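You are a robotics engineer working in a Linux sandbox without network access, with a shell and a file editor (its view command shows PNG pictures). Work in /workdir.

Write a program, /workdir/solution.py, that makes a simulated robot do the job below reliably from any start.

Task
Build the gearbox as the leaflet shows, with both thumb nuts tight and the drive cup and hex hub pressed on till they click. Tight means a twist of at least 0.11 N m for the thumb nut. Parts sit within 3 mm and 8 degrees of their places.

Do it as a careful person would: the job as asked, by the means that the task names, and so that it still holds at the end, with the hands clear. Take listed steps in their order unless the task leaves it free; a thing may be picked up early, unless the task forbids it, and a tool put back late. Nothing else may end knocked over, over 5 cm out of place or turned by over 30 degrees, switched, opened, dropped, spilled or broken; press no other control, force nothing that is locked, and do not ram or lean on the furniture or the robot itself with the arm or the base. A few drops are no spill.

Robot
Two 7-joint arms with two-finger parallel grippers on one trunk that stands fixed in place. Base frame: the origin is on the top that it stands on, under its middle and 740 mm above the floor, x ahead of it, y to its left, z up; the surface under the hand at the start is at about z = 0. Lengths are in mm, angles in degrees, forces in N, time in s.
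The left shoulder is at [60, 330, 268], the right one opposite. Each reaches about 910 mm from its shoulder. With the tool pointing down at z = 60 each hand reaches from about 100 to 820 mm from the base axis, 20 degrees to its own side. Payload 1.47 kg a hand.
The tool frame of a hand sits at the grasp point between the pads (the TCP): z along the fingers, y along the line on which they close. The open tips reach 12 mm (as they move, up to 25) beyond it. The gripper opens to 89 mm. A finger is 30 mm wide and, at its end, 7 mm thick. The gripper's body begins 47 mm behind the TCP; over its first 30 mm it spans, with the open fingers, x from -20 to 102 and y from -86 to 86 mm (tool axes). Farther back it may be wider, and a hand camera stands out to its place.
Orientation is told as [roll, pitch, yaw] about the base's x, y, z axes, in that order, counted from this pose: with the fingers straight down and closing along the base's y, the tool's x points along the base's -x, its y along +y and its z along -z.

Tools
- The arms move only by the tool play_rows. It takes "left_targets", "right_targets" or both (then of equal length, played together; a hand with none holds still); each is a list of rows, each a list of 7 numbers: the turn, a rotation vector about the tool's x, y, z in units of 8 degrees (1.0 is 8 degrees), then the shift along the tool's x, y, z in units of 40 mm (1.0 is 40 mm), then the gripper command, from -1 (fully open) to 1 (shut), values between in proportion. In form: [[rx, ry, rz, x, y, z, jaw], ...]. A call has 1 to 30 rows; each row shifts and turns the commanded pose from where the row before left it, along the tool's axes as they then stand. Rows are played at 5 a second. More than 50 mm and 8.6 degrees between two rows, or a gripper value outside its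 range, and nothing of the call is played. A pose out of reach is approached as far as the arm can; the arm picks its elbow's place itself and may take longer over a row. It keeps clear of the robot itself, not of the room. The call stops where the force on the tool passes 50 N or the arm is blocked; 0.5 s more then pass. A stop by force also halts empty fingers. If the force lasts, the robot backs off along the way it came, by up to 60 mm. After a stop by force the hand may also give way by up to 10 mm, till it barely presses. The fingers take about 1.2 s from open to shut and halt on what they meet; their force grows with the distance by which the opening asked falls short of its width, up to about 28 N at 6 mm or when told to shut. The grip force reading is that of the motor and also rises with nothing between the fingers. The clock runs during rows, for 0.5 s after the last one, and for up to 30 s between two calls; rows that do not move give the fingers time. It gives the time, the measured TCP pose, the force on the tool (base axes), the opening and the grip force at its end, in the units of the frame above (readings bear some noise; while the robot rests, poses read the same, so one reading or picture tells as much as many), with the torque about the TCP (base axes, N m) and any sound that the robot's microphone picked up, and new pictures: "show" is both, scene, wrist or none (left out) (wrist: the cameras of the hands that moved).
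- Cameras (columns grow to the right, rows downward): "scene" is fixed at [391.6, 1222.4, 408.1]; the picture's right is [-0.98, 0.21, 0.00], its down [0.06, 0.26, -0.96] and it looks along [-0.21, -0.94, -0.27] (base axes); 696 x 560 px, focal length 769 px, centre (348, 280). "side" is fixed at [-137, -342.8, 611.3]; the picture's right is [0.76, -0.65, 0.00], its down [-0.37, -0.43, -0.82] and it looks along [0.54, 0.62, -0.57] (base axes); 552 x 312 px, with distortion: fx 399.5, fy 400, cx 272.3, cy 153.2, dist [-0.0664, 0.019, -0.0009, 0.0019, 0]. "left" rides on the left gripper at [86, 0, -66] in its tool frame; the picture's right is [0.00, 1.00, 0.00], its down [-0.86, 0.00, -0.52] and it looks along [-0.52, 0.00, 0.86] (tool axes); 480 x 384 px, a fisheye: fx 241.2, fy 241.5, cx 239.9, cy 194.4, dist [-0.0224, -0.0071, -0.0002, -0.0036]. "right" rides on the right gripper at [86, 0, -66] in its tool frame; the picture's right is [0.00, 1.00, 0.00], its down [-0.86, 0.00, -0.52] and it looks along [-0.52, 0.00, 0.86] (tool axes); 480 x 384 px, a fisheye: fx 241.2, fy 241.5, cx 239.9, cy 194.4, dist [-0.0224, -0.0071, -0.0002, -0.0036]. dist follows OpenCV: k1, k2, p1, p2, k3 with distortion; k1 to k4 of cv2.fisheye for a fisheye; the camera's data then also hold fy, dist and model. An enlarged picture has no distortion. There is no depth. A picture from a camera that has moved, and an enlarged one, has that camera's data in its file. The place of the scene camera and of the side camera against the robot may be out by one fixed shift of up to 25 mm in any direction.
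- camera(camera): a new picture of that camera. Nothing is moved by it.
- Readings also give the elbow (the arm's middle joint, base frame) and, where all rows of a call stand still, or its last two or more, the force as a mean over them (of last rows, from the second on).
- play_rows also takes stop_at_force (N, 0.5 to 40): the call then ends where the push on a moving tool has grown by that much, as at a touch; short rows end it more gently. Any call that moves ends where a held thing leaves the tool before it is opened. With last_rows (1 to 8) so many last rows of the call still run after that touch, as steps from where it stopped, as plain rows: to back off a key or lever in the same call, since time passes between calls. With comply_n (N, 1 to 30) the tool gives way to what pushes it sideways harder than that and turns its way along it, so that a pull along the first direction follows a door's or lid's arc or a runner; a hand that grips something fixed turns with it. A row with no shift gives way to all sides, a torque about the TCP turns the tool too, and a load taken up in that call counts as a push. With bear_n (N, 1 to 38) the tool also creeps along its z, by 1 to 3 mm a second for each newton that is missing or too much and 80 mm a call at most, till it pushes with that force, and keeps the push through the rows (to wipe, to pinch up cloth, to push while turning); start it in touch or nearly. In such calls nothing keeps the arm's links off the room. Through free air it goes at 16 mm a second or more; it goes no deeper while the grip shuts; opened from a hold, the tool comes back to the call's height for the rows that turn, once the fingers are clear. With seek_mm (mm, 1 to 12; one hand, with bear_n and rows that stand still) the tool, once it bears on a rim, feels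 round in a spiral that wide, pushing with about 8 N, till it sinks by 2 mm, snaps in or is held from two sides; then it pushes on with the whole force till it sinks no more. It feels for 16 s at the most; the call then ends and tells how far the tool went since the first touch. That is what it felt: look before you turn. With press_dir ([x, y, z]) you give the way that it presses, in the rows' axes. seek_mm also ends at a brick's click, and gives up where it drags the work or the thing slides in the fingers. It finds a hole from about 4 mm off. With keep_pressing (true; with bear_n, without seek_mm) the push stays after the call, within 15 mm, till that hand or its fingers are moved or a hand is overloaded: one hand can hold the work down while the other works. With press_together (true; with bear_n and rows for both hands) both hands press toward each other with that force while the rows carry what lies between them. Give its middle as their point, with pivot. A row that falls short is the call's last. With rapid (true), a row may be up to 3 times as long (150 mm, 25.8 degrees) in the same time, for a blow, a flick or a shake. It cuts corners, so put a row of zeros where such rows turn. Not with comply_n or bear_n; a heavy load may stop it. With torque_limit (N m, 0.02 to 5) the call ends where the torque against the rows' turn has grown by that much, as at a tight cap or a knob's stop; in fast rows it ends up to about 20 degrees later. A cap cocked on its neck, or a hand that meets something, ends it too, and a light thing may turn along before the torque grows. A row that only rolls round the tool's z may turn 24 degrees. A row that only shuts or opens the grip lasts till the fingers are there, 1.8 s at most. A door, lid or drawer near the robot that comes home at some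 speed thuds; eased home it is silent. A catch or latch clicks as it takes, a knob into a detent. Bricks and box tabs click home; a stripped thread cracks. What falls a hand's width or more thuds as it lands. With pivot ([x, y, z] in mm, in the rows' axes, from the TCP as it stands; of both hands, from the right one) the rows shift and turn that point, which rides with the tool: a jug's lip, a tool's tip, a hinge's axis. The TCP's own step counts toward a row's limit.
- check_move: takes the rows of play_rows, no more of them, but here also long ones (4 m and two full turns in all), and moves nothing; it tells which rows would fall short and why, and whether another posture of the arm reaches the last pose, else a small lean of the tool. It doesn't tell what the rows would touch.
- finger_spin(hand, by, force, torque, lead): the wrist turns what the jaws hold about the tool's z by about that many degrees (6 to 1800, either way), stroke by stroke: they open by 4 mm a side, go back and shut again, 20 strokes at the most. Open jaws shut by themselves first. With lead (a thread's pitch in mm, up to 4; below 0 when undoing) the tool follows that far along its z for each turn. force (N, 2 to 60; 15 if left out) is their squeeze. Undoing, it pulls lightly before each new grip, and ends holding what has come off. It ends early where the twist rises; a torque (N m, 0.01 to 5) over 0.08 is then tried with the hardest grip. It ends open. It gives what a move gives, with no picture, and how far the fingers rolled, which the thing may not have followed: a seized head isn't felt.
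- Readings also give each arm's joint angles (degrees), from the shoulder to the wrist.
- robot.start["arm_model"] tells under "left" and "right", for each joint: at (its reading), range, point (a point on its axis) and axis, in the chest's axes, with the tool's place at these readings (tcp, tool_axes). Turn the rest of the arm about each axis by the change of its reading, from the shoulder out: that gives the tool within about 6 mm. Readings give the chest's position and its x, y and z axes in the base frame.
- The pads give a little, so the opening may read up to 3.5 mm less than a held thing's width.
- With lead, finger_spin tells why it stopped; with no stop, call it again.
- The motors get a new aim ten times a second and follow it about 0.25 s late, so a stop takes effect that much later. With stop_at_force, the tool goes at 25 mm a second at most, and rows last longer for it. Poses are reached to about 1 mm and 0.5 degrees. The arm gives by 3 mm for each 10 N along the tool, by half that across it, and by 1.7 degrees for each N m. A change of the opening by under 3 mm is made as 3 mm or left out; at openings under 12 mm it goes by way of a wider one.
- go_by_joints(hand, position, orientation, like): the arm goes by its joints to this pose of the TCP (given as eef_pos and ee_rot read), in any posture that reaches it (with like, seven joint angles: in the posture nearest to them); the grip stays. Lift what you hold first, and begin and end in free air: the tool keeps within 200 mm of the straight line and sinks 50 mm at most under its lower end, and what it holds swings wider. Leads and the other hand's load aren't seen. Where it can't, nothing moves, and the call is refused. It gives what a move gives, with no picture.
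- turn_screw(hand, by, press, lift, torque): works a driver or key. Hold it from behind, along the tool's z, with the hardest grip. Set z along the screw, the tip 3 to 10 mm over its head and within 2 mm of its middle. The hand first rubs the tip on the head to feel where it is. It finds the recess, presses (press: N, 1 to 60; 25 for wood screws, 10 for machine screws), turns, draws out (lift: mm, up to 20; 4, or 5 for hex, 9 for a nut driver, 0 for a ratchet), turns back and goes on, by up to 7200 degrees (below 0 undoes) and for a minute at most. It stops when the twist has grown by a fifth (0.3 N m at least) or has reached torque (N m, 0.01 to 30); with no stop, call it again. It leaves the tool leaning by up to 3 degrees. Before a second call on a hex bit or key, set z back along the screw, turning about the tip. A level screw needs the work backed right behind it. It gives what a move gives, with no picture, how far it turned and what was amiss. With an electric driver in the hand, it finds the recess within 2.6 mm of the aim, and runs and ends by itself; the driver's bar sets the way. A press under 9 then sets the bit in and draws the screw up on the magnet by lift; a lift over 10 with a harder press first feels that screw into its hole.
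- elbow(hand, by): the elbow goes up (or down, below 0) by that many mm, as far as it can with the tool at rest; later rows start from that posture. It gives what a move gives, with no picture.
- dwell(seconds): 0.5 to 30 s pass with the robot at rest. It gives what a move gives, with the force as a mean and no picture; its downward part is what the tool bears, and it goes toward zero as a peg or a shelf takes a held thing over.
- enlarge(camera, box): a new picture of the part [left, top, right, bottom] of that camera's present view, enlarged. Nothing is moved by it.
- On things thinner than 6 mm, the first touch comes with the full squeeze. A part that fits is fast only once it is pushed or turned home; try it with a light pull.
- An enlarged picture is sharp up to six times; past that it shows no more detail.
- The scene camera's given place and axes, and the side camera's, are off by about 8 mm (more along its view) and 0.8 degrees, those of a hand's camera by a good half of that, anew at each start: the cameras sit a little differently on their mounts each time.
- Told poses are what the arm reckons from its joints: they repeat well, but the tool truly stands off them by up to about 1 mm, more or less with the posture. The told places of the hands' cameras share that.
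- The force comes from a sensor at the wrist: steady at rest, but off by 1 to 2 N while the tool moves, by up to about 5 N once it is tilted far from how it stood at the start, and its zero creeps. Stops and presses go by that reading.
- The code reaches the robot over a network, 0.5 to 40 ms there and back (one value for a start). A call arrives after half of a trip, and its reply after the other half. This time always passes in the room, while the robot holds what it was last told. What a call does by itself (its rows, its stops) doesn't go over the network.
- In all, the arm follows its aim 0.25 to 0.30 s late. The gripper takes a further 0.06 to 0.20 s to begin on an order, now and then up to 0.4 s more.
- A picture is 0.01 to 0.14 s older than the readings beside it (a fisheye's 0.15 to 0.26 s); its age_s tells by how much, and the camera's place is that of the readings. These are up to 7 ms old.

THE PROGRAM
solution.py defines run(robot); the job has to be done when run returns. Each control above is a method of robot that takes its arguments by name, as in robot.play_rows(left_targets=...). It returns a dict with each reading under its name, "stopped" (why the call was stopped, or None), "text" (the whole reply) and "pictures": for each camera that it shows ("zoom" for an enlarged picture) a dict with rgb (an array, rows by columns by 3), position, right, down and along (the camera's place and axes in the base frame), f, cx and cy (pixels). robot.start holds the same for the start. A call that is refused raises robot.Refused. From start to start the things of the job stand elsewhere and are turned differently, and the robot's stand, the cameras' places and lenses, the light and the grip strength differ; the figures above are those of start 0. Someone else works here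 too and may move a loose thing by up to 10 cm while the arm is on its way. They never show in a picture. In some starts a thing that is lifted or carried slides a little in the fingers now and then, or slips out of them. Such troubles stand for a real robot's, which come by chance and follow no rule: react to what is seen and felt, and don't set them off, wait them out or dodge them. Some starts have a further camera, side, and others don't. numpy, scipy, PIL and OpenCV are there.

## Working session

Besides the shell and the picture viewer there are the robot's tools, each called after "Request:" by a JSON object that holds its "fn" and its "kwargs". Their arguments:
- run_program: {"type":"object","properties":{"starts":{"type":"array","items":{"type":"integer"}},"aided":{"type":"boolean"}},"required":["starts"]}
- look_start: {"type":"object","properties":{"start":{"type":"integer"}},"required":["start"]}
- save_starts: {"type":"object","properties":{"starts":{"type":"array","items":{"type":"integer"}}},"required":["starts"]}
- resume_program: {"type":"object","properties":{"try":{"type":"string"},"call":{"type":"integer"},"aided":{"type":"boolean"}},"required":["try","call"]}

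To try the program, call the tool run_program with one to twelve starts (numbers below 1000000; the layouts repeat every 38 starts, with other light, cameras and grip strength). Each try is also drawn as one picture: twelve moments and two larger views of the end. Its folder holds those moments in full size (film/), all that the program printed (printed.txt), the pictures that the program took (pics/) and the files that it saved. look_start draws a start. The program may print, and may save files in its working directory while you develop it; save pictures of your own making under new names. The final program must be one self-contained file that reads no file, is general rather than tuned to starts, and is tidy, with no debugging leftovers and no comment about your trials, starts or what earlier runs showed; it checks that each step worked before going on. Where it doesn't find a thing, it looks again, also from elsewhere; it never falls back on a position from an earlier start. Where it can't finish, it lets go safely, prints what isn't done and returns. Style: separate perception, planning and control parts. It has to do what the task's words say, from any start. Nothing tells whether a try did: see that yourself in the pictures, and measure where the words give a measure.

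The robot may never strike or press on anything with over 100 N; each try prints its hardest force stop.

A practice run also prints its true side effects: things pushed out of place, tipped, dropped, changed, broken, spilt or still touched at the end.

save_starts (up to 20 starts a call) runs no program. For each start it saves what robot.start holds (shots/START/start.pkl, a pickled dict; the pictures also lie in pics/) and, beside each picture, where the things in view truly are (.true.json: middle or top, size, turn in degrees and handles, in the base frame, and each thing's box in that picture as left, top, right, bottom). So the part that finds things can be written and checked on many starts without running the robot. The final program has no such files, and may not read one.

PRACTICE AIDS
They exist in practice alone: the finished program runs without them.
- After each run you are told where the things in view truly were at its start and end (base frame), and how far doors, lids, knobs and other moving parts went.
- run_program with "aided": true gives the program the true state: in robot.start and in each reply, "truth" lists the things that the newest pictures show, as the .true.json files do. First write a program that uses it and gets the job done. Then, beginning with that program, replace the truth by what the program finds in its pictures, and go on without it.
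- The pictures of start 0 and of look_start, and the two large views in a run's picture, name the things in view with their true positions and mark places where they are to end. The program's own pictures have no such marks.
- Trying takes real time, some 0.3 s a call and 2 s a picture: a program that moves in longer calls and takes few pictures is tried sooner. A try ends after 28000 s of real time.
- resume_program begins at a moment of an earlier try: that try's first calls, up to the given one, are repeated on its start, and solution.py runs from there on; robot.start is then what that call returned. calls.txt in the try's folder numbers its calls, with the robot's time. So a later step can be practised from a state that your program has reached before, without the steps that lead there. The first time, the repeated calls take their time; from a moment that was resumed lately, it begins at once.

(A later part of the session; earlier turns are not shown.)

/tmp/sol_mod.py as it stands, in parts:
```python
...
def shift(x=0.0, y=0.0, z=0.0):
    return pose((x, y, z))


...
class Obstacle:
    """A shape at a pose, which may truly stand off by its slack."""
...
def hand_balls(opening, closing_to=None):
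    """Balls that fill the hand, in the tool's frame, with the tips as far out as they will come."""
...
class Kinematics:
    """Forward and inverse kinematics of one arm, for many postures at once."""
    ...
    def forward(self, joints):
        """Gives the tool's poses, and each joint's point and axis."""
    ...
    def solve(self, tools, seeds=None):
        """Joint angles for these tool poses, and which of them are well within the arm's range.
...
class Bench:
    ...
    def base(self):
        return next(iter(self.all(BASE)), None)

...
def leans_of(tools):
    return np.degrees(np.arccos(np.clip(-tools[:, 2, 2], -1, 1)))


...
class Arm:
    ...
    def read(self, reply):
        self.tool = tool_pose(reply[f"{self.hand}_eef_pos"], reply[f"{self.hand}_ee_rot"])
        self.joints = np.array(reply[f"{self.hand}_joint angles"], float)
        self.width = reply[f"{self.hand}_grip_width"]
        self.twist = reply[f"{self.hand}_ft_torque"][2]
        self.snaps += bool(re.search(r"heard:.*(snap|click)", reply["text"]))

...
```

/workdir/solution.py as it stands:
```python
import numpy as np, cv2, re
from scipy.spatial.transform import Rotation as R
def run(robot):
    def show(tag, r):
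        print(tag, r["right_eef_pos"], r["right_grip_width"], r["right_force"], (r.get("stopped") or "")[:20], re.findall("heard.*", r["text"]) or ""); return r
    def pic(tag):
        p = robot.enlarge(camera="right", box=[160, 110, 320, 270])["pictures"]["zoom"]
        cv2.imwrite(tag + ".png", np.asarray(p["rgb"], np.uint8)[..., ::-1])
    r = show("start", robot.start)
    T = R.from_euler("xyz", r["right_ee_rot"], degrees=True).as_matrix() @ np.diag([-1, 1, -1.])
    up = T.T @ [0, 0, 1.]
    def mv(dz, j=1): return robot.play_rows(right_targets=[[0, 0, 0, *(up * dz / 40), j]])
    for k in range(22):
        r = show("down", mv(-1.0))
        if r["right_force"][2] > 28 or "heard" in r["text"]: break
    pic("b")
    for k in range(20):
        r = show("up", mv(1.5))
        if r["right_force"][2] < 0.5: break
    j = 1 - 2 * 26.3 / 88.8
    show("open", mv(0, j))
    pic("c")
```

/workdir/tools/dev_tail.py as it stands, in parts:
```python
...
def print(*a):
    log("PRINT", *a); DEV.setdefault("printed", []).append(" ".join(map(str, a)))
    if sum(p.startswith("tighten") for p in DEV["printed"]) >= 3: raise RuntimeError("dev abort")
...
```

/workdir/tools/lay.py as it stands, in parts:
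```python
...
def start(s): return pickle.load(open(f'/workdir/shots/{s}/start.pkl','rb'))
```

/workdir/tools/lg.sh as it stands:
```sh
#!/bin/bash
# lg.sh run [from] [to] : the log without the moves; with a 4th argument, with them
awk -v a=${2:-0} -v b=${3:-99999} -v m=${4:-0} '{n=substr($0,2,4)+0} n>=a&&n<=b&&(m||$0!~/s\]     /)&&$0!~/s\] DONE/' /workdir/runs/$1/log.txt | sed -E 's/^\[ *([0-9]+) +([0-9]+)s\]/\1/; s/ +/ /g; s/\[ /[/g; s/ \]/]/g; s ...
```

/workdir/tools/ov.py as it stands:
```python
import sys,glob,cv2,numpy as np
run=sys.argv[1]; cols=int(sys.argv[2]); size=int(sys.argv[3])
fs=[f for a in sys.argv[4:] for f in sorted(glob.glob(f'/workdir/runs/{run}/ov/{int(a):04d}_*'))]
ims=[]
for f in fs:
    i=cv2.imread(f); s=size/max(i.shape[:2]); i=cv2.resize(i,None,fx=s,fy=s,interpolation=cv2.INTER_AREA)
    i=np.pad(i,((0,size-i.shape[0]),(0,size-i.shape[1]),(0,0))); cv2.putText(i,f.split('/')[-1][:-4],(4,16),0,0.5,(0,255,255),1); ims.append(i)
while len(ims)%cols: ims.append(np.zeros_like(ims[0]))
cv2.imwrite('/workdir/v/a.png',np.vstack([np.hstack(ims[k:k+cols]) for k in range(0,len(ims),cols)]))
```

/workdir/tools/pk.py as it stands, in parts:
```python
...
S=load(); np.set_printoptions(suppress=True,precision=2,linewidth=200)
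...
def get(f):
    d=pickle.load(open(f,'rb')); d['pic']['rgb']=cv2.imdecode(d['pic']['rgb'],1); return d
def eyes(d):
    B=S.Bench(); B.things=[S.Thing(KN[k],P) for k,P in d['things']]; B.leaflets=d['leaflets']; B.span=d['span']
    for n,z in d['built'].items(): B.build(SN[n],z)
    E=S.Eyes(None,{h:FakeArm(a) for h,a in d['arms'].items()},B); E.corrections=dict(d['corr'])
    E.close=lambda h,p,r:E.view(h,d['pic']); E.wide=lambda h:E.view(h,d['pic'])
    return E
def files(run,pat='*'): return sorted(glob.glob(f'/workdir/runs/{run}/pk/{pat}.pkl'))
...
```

Request:
{"fn": "resume_program", "kwargs": {"try": "034_start164", "call": 506}}

```text
start 164: the program ran to its end; ended at 805 s after 22 calls; force stops 0; side effects: gearbox nut is still touched; picture: runs/037_start164/film.png
truly, at the start (base frame, mm): gearbox base middle [120.0, 36.0, 27.0], turned 84.0 degrees; skate bearing middle [234.0, 62.0, 17.0], turned -90.0 degrees; skate bearing middle [234.0, 20.0, 17.0], turned -90.0 degrees; skate bearing middle [234.0, -22.0, 17.0], turned -90.0 degrees; skate bearing middle [276.0, 62.0, 17.0], turned -90.0 degrees; skate bearing middle [276.0, 20.0, 17.0], turned -90.0 degrees; skate bearing middle [276.0, -22.0, 17.0], turned -90.0 degrees; input gear middle [205.0, -180.0, 28.0], turned 139.0 degrees; cluster gear middle [351.0, -72.0, 21.0], turned -170.0 degrees; output gear middle [414.0, -355.0, 28.0], turned -72.0 degrees; gearbox cover middle [439.0, -62.0, 16.0], turned 99.0 degrees; thumb nut middle [262.0, -175.0, 7.0], turned -171.0 degrees; thumb nut middle [422.0, -442.0, 7.0], turned -92.0 degrees; drive cup middle [110.0, -414.0, 8.0], turned 17.0 degrees; hex hub middle [278.0, -508.0, 8.0], turned -154.0 degrees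; leaflet middle [628.0, -233.0, 133.0], turned -89.0 degrees
truly, at the end (base frame, mm): gearbox base middle [383.0, 42.0, 27.0], turned 60.0 degrees; skate bearing middle [366.0, 12.0, 41.0], turned -180.0 degrees; skate bearing middle [381.0, 40.0, 41.0], turned -120.0 degrees; skate bearing middle [397.0, 67.0, 41.0], turned -104.0 degrees; cluster gear middle [381.0, 40.0, 26.0], turned -123.0 degrees; gearbox cover middle [383.0, 42.0, 26.0], turned 60.0 degrees; thumb nut middle [352.0, -12.0, 54.0], turned -176.0 degrees; thumb nut middle [414.0, 97.0, 54.0], turned -98.0 degrees; drive cup middle [367.0, 12.0, 58.0], turned -40.0 degrees; hex hub middle [397.0, 67.0, 57.0], turned -75.0 degrees; bearing rack middle [255.0, 17.0, 9.0], turned -90.0 degrees; rod end middle [360.0, 280.0, 27.0], turned -90.0 degrees; peg stand middle [360.0, 280.0, 9.0], turned -90.0 degrees; short spring middle [265.0, 280.0, 9.0], turned -90.0 degrees; spring seat middle [340.0, 355.0, 6.0], turned -90.0 degrees; shock body middle [300.0, 470.0, 75.0], turned -90.0 degrees
start [417.0, 61.9, 85.3] 18.4 [-0.8, -1.6, 2.1] stopped in row 7 (ri 
down [416.9, 61.2, 85.3] 18.4 [-0.2, -1.1, 2.9]  
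down [417.2, 61.6, 85.2] 18.4 [-0.8, -1.5, 4.5]  
down [417.2, 61.5, 85.0] 18.4 [-0.8, -1.3, 5.8]  
down [417.0, 61.3, 81.6] 18.4 [-0.3, -1.1, 2.9]  
down [416.9, 61.1, 80.8] 18.4 [-0.7, -1.3, 3.7]  
down [417.0, 61.3, 80.6] 18.4 [-1.0, -1.7, 4.6]  
down [416.9, 61.1, 80.3] 18.4 [-0.7, -1.2, 6.0]  
down [417.3, 61.8, 79.9] 18.4 [-1.8, -2.4, 8.1]  
down [417.2, 61.7, 79.8] 18.4 [-1.5, -2.0, 8.4]  
down [417.3, 61.7, 79.5] 18.4 [-1.7, -2.2, 9.8]  
down [417.4, 62.1, 79.0] 18.4 [-2.1, -2.7, 11.6]  
down [417.5, 62.2, 78.8] 18.4 [-2.3, -3.0, 12.3]  
down [417.6, 62.4, 78.6] 18.4 [-2.7, -3.4, 14.0]  
down [418.6, 62.2, 76.9] 17.2 [-1.2, -2.4, 10.2]  
down [418.1, 61.9, 73.8] 17.2 [-0.2, -1.9, 8.5]  ['heard: snap']
up [418.0, 62.0, 73.8] 17.2 [0.2, -1.7, 6.6]  
up [417.7, 61.4, 73.9] 17.2 [0.8, -0.8, 3.2]  
up [417.2, 60.9, 73.7] 17.2 [0.5, -0.2, 1.0]  
up [416.8, 60.5, 74.4] 17.2 [0.1, -1.1, -0.1]  
open [417.0, 60.3, 75.8] 26.0 [-0.1, -1.6, 0.9]
```

```bash
cd /workdir && tools/lg.sh 034_start164 523 556 1 | cut -c1-150; python - <<'EOF'
import re
for l in open('/workdir/runs/034_start164/calls.txt').read().split('\n')[528:548]: print(l[:80])
EOF
python tools/ov.py 034_start164 4 400 534 539 540 545 546 551 555 574 581
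```

```text
523 identify hex hub r [462.7 21.5] 0.67 [481.6 11.2 7.9] t88.3 h137.5 cpu 1
524 play_ r 1 [323.1 60.8 183.] [0.0 0.1 -20.] w 31.2 F [-0.1 -0.7 -0.3] Tz 0.0 1s 
525 go_by r [467.8 23.5 108.1] [-0.1 28.3 137.5] w 31.2 F [-0.3 -0.2 -0.5] Tz 0.05 4s 
527 measure hex hub r 0.59 [481.5 11.3 7.6] t87.3 h137.0 moved [-0.0 0.0 -0.3]
527 close_on the hex hub right [468.5 23.5 32.6] lean 27 cost 1.6
528 play_ r 17 {'saf': 5} [469.5 23.1 32.6] [0.1 27.3 137.2] w 31.2 F [-0.4 -0.3 -0.4] Tz 0.07 3s 
529 play_ r 1 [469.5 23.0 32.6] [0.1 27.3 137.2] w 19.6 F [-0.4 -0.3 -0.5] Tz 0.07 1s 
530 play_ r 6 [468.9 23.2 107.9] [0.1 27.3 137.2] w 19.6 F [-0.2 -0.2 -0.8] Tz 0.05 2s 
531 go_by r [472.6 -63.6 150.2] [-1.5 -59.2 121.5] w 19.6 F [0.3 -1.7 0.1] Tz -0.13 3s 
533 load hex hub 0.53 raw/used [0.7 -0.1 -0.1] [0.4 -0.1 0.2] 0.8
534 measure base r 0.65 [381.2 41.0 -0.9] t0.7 h60.1 moved [-1.3 2.4 -0.8]
535 play_ r 2 [472.1 -63.8 200.5] [-1.5 -59.1 121.4] w 19.6 F [0.3 -1.8 0.] Tz -0.13 2s 
536 go_by r [374.3 73.3 150.2] [0.2 -60.4 -15.3] w 19.6 F [-0.5 0.1 -1.2] Tz 0.07 5s 
538 load hex hub 0.50 raw/used [1.4 -0.8 -1.1] [0.3 -0.5 -0.] 0.1
539 measure base r 0.66 [377.6 48.7 -0.4] t0.5 h69.9 moved [-3.6 7.7 0.4]
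540 measure base r 0.66 [377.5 48.7 -0.4] t0.3 h69.9 moved [-0.1 0.0 0.]
541 play_ r 3 [374.3 73.7 200.1] [0.2 -60.3 -15.4] w 19.6 F [-0.4 -0.1 -1.3] Tz 0.08 3s 
542 go_by r [466.1 -58.5 150.1] [-1.0 -60.3 121.1] w 18.8 F [0.1 -1.9 0.1] Tz -0.16 13s 
544 load hex hub 0.54 raw/used [0.2 0.6 -0.6] [-0.3 0.3 -0.2] 1.5
545 measure base r 0.19 [367.3 38.4 -0.] t0.2 h68.9 moved [-10.2 -10.3 0.4]
547 identify base r [352.1 61.4] 0.35 - cpu 4
548 go_by r [437.0 26.9 182.8] [-0.2 -0.2 160.1] w 18.8 F [0.1 -0.7 -0.2] Tz 0.0 7s 
551 identify base r [391.3 18.6] 0.73 [413.0 5.5 -0.4] t0.2 h134.0 cpu 4
552 go_by r [465.3 -101.1 151.] [-1.1 -58.9 121.2] w 18.8 F [0.1 -1.8 0.3] Tz -0.14 6s 
554 load hex hub 0.56 raw/used [0.1 0.2 -0.] [0.1 0.1 0.] 0.4
555 measure base r 0.67 [412.7 7.0 -0.3] t0.8 h134.1 moved [-0.3 1.4 0.1]
556 play_ r 7 [402.9 8.3 151.3] [-2.3 -59.9 122.] w 18.8 F [0.0 -1.7 0.3] Tz -0.15 4s 
529 822.6 s play_rows
530 824.3 s play_rows
531 827.1 s go_by_joints
532 828.1 s dwell
533 828.1 s enlarge
534 829.1 s enlarge
535 831.6 s play_rows
536 834.8 s go_by_joints
537 835.8 s dwell
538 835.8 s enlarge
539 836.8 s enlarge
540 838.7 s enlarge
541 841.4 s play_rows
542 844.6 s go_by_joints
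543 845.6 s dwell
544 845.6 s enlarge
545 846.7 s enlarge
546 848.1 s camera
547 848.2 s enlarge
548 854.1 s go_by_joints
```

View /workdir/v/a.png

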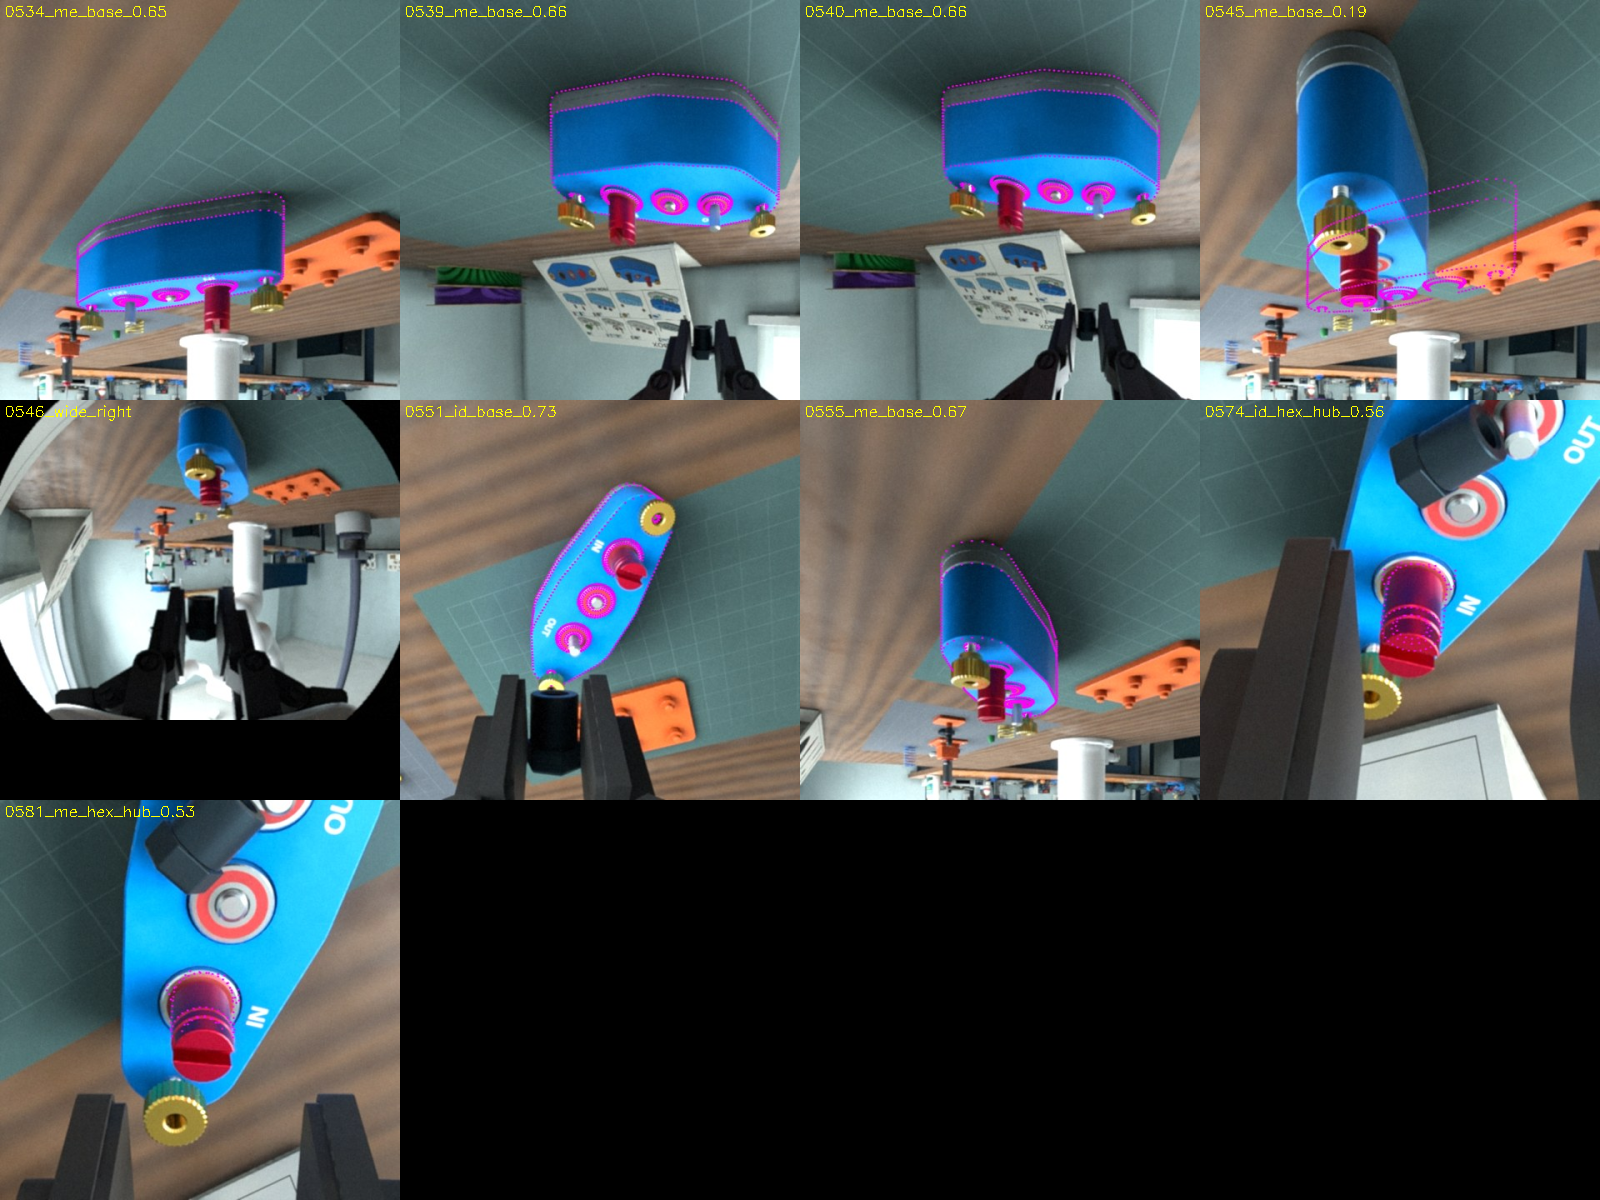

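```bash
cd /workdir && cp /tmp/keep_solution.py solution.py; cat src/17_body.py; cat tools/pk.py
```

```text
# ======================================================================================
# The robot's body
# ======================================================================================

OPEN = 88.8
LINK_RADIUS, SHOULDER_ROOM = 62.0, 34.0
JOINT_MARGINS = (10, 10, 10, 3, 10, 10, 8)
PAD_HALF_WIDTH, PAD_LENGTH = 15.0, 36.0
FINGER = Shape([Column(box(16, 3.5), 0, 42, at=(0, 3.5)), Column(box(8, 3.5), 8.5, 50, at=(0, 10))])
TRUNK = [Obstacle(Shape([Column(55, 0, 85)]), slack=3), Obstacle(Block((-105, -35, 80), (62, 35, 120)), slack=3),
         Obstacle(Block((-200, -35, 120), (25, 35, 700)), slack=3)]
ARM_STAND = Shape([Column(63, 0, 9), Column(48, 9, 160), Column(66, 160, 330), Column(box(32, 24), 9, 75, at=(-70, 0))])
STAND_GUARD = Balls(np.array([[16.0, 0.0, 75.0]]), np.array([77.0]), None)


def tip_reach(width):
    """How far the fingertips stand beyond the TCP at this opening."""
    return np.sqrt(55.0 ** 2 - (width / 2 - 8.9) ** 2) - 30.04


def fingers(tool, width):
    """Both fingers, each as a shape with its pose."""
    finger = shift(0, -width / 2, tip_reach(width)) @ turn("x", 180)
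    return [(FINGER, tool @ turn("z", side) @ finger) for side in (0, 180)]


@cache
def hand_balls(opening, closing_to=None):
    """Balls that fill the hand, in the tool's frame, with the tips as far out as they will come."""
    tip, pad = tip_reach(opening if closing_to is None else closing_to), opening / 2
    finger = ([(x, pad + y, tip - 1, 1, 1) for x in (-14, 14) for y in (1, 6)]
              + [(x, pad + 3.5, tip - z, 3.5, 1) for x in (-11.5, -4, 4, 11.5) for z in (3.5, 11, 22, 36)]
              + [(x, pad + 9.5, tip - z, 4, 1) for x in (-4, 4) for z in (12.5, 22, 32)]
              + [(0, pad + 12, tip - 52, 17, 2), (0, 37 + 0.33 * opening, -45, 20, 4),
                 (0, 22, -72, 30, 4), (0, 16, -105, 38, 5), (0, 16, -135, 38, 5)])
    camera = [(92, 0, -68, 22, 5), (70, 0, -95, 10, 5), (50, 0, -120, 10, 5)]
    wrist = [(-46, 0, -95, 24, 5), (0, 0, -170, 45, 8), (0, 0, -210, 45, 8), (0, 0, -247, 45, 8)]
    rows = np.vstack([finger, np.multiply(finger, (1, -1, 1, 1, 1)), camera, wrist])
    return Balls(rows[:, :3], rows[:, 3], rows[:, 4])


class Kinematics:
    """Forward and inverse kinematics of one arm, for many postures at once."""

    def __init__(self, model, chest):
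        self.zero = np.array(model["at"], float)
        self.low, self.high = np.array(model["range"], float).T + np.outer((1, -1), JOINT_MARGINS)
        self.points = np.array(model["point"], float) + chest
        self.axes = unit(model["axis"])
        tool_axes = Rotation.from_matrix(np.array(model["tool_axes"]).T).as_matrix()
        self.tool = pose(np.array(model["tcp"]) + chest, tool_axes)
        self.shoulder = self.points[0]
        self.sense = np.sign(self.axes[0, 2])
        self.skew = np.array([np.cross(np.eye(3), axis) for axis in self.axes])
        self.stand = Obstacle(ARM_STAND, shift(*self.shoulder[:2]), 2.0)
        self.guard = Obstacle(STAND_GUARD, self.stand.pose)

    def forward(self, joints):
        """Gives the tool's poses, and each joint's point and axis."""
        change = np.radians(np.atleast_2d(joints) - self.zero)
        count = len(change)
        rotation, offset = np.tile(np.eye(3), (count, 1, 1)), np.zeros((count, 3))
        points, axes = np.empty((count, 7, 3)), np.empty((count, 7, 3))
        for i, skew in enumerate(self.skew):
            points[:, i] = rotation @ self.points[i] + offset
            axes[:, i] = rotation @ self.axes[i]
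            angle = change[:, i, None, None]
            rotation = rotation @ (np.eye(3) + np.sin(angle) * skew + (1 - np.cos(angle)) * (skew @ skew))
            offset = points[:, i] - rotation @ self.points[i]
        motion = np.tile(np.eye(4), (count, 1, 1))
        motion[:, :3, :3], motion[:, :3, 3] = rotation, offset
        return motion @ self.tool, points, axes

    def solve(self, tools, seeds=None):
        """Joint angles for these tool poses, and which of them are well within the arm's range.

        The elbow stays as in the seeds, or upright, unless the last joint would pass its end.
        """
        joints, solved = self.converge(tools, self.elbow_up(tools) if seeds is None else seeds, 2)
        for swivel, side in itertools.product((0, 60, -60), (1, -1)):
            cramped = np.flatnonzero(~solved & (np.abs(joints[:, 6]) > self.high[6]))
            if len(cramped):
                swung = joints[cramped] + (-swivel, 0, swivel, 0, 0, 0, 0)
                swung[:, 6] = side * np.sign((joints if seeds is None else np.array(seeds))[cramped, 6]) * (self.high[6] - 1)
                swung, better = self.converge(tools[cramped], swung, 6)
                joints[cramped[better]], solved[cramped[better]] = swung[better], True
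        return joints, solved

    def converge(self, tools, seeds, fixed):
        """Newton's method from these seeds, with one joint held still."""
        joints = np.array(seeds, float)
        free, lever = np.delete(np.arange(7), fixed), 200.0
        miss = np.full(len(joints), np.inf)
        busy = np.arange(len(joints))
        for _ in range(20):
            if not len(busy):
                break
            now, points, axes = self.forward(joints[busy])
            twist = Rotation.from_matrix(tools[busy, :3, :3] @ now[:, :3, :3].transpose(0, 2, 1)).as_rotvec()
            error = np.c_[tools[busy, :3, 3] - now[:, :3, 3], lever * twist]
            miss[busy] = np.linalg.norm(error, axis=1)
            jacobian = np.concatenate([np.cross(axes, now[:, None, :3, 3] - points), lever * axes], axis=2)[:, free]
            normal = jacobian @ jacobian.transpose(0, 2, 1) + 25.0 * np.eye(6)
            step = np.degrees(np.linalg.solve(normal, jacobian @ error[..., None])[..., 0])
            joints[busy[:, None], free] += step / np.maximum(1, np.abs(step).max(axis=1, keepdims=True) / 35)
            busy = busy[miss[busy] > 0.2]
        joints[:, ::2] = wrap(joints[:, ::2])
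        stretch = np.linalg.norm(self.forward(joints)[1][:, 5] - self.shoulder, axis=1)
        fold = joints[:, 3] + np.minimum(np.abs(joints[:, 4]), 45) / 11
        easy = (self.slack(joints) > 0) & (stretch < 635) & (fold < self.high[3]) & (np.abs(joints[:, 2]) < 110)
        return joints, (miss < 1.0) & easy

    def elbow_up(self, tools):
        """Postures from which to solve for these tool poses."""
        wrist = tools[:, :3, 3] - 247 * tools[:, :3, 2] - self.shoulder
        bearing = np.degrees(np.arctan2(wrist[:, 1], wrist[:, 0]))
        yaw = np.degrees(np.arctan2(-tools[:, 0, 1], tools[:, 1, 1]))
        joints = np.tile([0.0, 10.0, 0.0, 115.0, 0.0, 55.0, 0.0], (len(tools), 1))
        joints[:, 0] = self.sense * bearing
        joints[:, 6] = wrap(self.sense * (bearing - yaw) - 180)
        return joints

    def slack(self, joints):
        """How far the joint that is nearest to the end of its safe range stands from it."""
        return np.minimum(joints - self.low, self.high - joints).min(axis=-1)

    def links(self, joints):
        """Balls that fill the upper arm, and balls that fill the forearm with the elbow."""
        _, points, axes = self.forward(joints)
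        upper = [points[:, 0] + back * self.sense * axes[:, 2] for back in (0, 100, 200)]
        fore = [points[:, 5] - back * self.sense * axes[:, 4] for back in (0, 70, 140, 210, 280)]
        return (Balls(np.stack(upper, axis=1), np.array([100.0, 70, 65]), np.full(3, 10.0)),
                Balls(np.stack(fore + [points[:, 3]], axis=1), np.array([60.0, 50, 50, 50, 55, 80]),
                      np.full(6, 10.0)))

    def body(self, joints, tool, width):
        """The whole arm with its hand, as an obstacle, with the room that the robot keeps round its shoulder."""
        upper, fore = self.links(joints)
        upper = Balls(upper.centres, upper.radii + SHOULDER_ROOM, upper.margins)
        return Obstacle(upper + fore + hand_balls(round(width)).at(tool[None]))


import sys; sys.path.insert(0,'/workdir/tools')
from vis import *
S=load(); np.set_printoptions(suppress=True,precision=2,linewidth=200)
KN={k.name:k for k in S.KINDS}; SN={s.name:s for s in S.SEATS}
class FakeArm:
    def __init__(s,d):
        s.tool,s.joints,s.width=d['tool'],d['joints'],d['width']
        s.load=d['load'] and S.Load(KN[d['load'][0]],KN[d['load'][0]],S.Hold(d['load'][1],d['load'][2]))
    shapes=S.Arm.shapes
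def get(f):
    d=pickle.load(open(f,'rb')); d['pic']['rgb']=cv2.imdecode(d['pic']['rgb'],1); return d
def eyes(d):
    B=S.Bench(); B.things=[S.Thing(KN[k],P) for k,P in d['things']]; B.leaflets=d['leaflets']; B.span=d['span']
    for n,z in d['built'].items(): B.build(SN[n],z)
    E=S.Eyes(None,{h:FakeArm(a) for h,a in d['arms'].items()},B); E.corrections=dict(d['corr'])
    E.close=lambda h,p,r:E.view(h,d['pic']); E.wide=lambda h:E.view(h,d['pic'])
    return E
def files(run,pat='*'): return sorted(glob.glob(f'/workdir/runs/{run}/pk/{pat}.pkl'))
def ps(P): return f"{P[:3,3]} tilt {S.tilt_of(P):.1f} xhead {S.heading(P[:3,0]):.1f}"
```

```bash
cd /workdir && cat > /tmp/sw.py <<'EOF'
import sys; sys.path.insert(0,'/workdir/tools')
from pk import *
st=start(12); K=S.Kinematics(st['arm_model']['right'],np.array(st['chest position']))
for a,b in ((533,538),(540,544)):
    d0=get(files('034_start164',f'{a:04d}*')[0]); d1=get(files('034_start164',f'{b:04d}*')[0]); E=eyes(d0)
    q0=d0['arms']['right']['joints']; q1=d1['arms']['right']['joints']
    T0=S.shift(z=50)@d0['arms']['right']['tool']; q0,_=K.solve(T0[None],[q0]); q0=q0[0]
    print(q0,q1)
    ob=S.Obstacle(E.bench.assembly.plain,E.bench.base.pose); T1=d1['arms']['right']['tool']
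    J=np.linspace(q0,q1,11); T=K.forward(J)[0]; hb=S.hand_balls(20)
    for k,t in enumerate(T):
        B=hb.at(t[None]); g=(ob.gap(B.centres,999)-B.radii)[0]
        # the same place with the shortest turn between the end orientations
        t2=t.copy(); t2[:3,:3]=T0[:3,:3]@S.Rotation.from_rotvec(k/10*S.Rotation.from_matrix(T0[:3,:3].T@T1[:3,:3]).as_rotvec()).as_matrix()
        B2=hb.at(t2[None]); g2=(ob.gap(B2.centres,999)-B2.radii)[0]
        print(k,t[:3,3].round(),'lean',S.leans_of(t[None]).round(),'gap',g.min().round(),hb.centres[g.argmin()],'lowest',(B.centres[0,:,2]-B.radii).min().round(),'| slerp',g2.min().round(),S.leans_of(t2[None]).round())
EOF
python /tmp/sw.py; ls runs/034_start164/film | head -20
```

```text
00_0s.png
01_37s.png
02_85s.png
03_125s.png
04_181s.png
05_252s.png
06_389s.png
07_544s.png
08_670s.png
09_787s.png
10_969s.png
11_1106s.pngTraceback (most recent call last):
  File "/tmp/sw.py", line 3, in <module>
    st=start(12); K=S.Kinematics(st['arm_model']['right'],np.array(st['chest position']))
       ^^^^^
NameError: name 'start' is not defined
```

```bash
cd /workdir && sed -i 's/^from pk import \*/from pk import *; from lay import */' /tmp/sw.py && python /tmp/sw.py
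```

```text
[  8.27  19.61   1.6  109.47  53.76  84.28  46.43] [ 71.8  17.6   1.8 122.3 -71.2  67.3 -44.1]
0 [472. -64. 200.] lean [59.] gap 148.0 [14.   16.   23.95] lowest 134.0 | slerp 148.0 [59.]
1 [426. -62. 163.] lean [50.] gap 101.0 [ 14.   -11.    23.95] lowest 115.0 | slerp 96.0 [59.]
2 [392. -70. 133.] lean [41.] gap 66.0 [ 14.   -16.    23.95] lowest 102.0 | slerp 63.0 [60.]
3 [372. -83. 112.] lean [35.] gap 53.0 [ 14.   -16.    23.95] lowest 83.0 | slerp 52.0 [60.]
4 [365. -94.  99.] lean [31.] gap 58.0 [  4.   -19.5   12.45] lowest 70.0 | slerp 55.0 [60.]
5 [368. -98.  94.] lean [31.] gap 53.0 [  0.  -43.6 -45. ] lowest 64.0 | slerp 57.0 [60.]
6 [379. -90.  97.] lean [34.] gap 33.0 [ 92.   0. -68.] lowest 66.0 | slerp 54.0 [60.]
7 [390. -68. 105.] lean [40.] gap 22.0 [ 92.   0. -68.] lowest 74.0 | slerp 51.0 [60.]
8 [397. -32. 118.] lean [46.] gap 39.0 [ 92.   0. -68.] lowest 78.0 | slerp 40.0 [60.]
9 [393.  17. 133.] lean [53.] gap 41.0 [ 14.   -16.    23.95] lowest 79.0 | slerp 46.0 [60.]
10 [374.  74. 150.] lean [60.] gap 65.0 [ 14.   -11.    23.95] lowest 82.0 | slerp 65.0 [60.]
[ 72.13  11.77   1.8  121.82 -68.48  69.54 -50.45] [ 10.   24.4   0.7 111.4  55.8  81.   41.3]
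0 [374.  73. 200.] lean [60.] gap 110.0 [ 14.   -16.    23.95] lowest 132.0 | slerp 110.0 [60.]
1 [390.  19. 169.] lean [52.] gap 75.0 [ 14.   -16.    23.95] lowest 117.0 | slerp 69.0 [60.]
2 [391. -28. 142.] lean [44.] gap 57.0 [ 92.   0. -68.] lowest 106.0 | slerp 58.0 [60.]
3 [382. -62. 120.] lean [37.] gap 34.0 [ 92.   0. -68.] lowest 89.0 | slerp 51.0 [60.]
4 [369. -83. 103.] lean [32.] gap 29.0 [ 92.   0. -68.] lowest 73.0 | slerp 50.0 [61.]
5 [358. -90.  94.] lean [30.] gap 48.0 [ 92.   0. -68.] lowest 64.0 | slerp 53.0 [61.]
6 [354. -86.  91.] lean [32.] gap 54.0 [  0.   -22.   -27.05] lowest 62.0 | slerp 49.0 [61.]
7 [361. -75.  96.] lean [37.] gap 41.0 [ 14.   -16.    23.95] lowest 66.0 | slerp 43.0 [60.]
8 [382. -63. 108.] lean [43.] gap 41.0 [ 14.   -16.    23.95] lowest 73.0 | slerp 41.0 [60.]
9 [417. -55. 126.] lean [51.] gap 70.0 [11.5  13.5  21.45] lowest 75.0 | slerp 63.0 [60.]
10 [466. -58. 150.] lean [60.] gap 112.0 [14.   16.   23.95] lowest 82.0 | slerp 112.0 [60.]
```

```bash
cd /workdir && ls runs/036_start164/film runs/036_start164; cat runs/036_start164/film/*.json 2>/dev/null | head -5; python -c "
import cv2; print(cv2.imread('runs/036_start164/film/'+sorted(__import__('os').listdir('runs/036_start164/film'))[0]).shape)"
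```

```text
runs/036_start164:
a.png
b.png
c.png
calls.txt
film
film.png
pics
printed.txt
solution.py

runs/036_start164/film:
00_787s.png
01_787s.png
02_787s.png
03_787s.png
04_787s.png
05_787s.png
06_806s.png
07_806s.png
08_806s.png
09_806s.png
10_806s.png
11_806s.png
(400, 640, 3)
```

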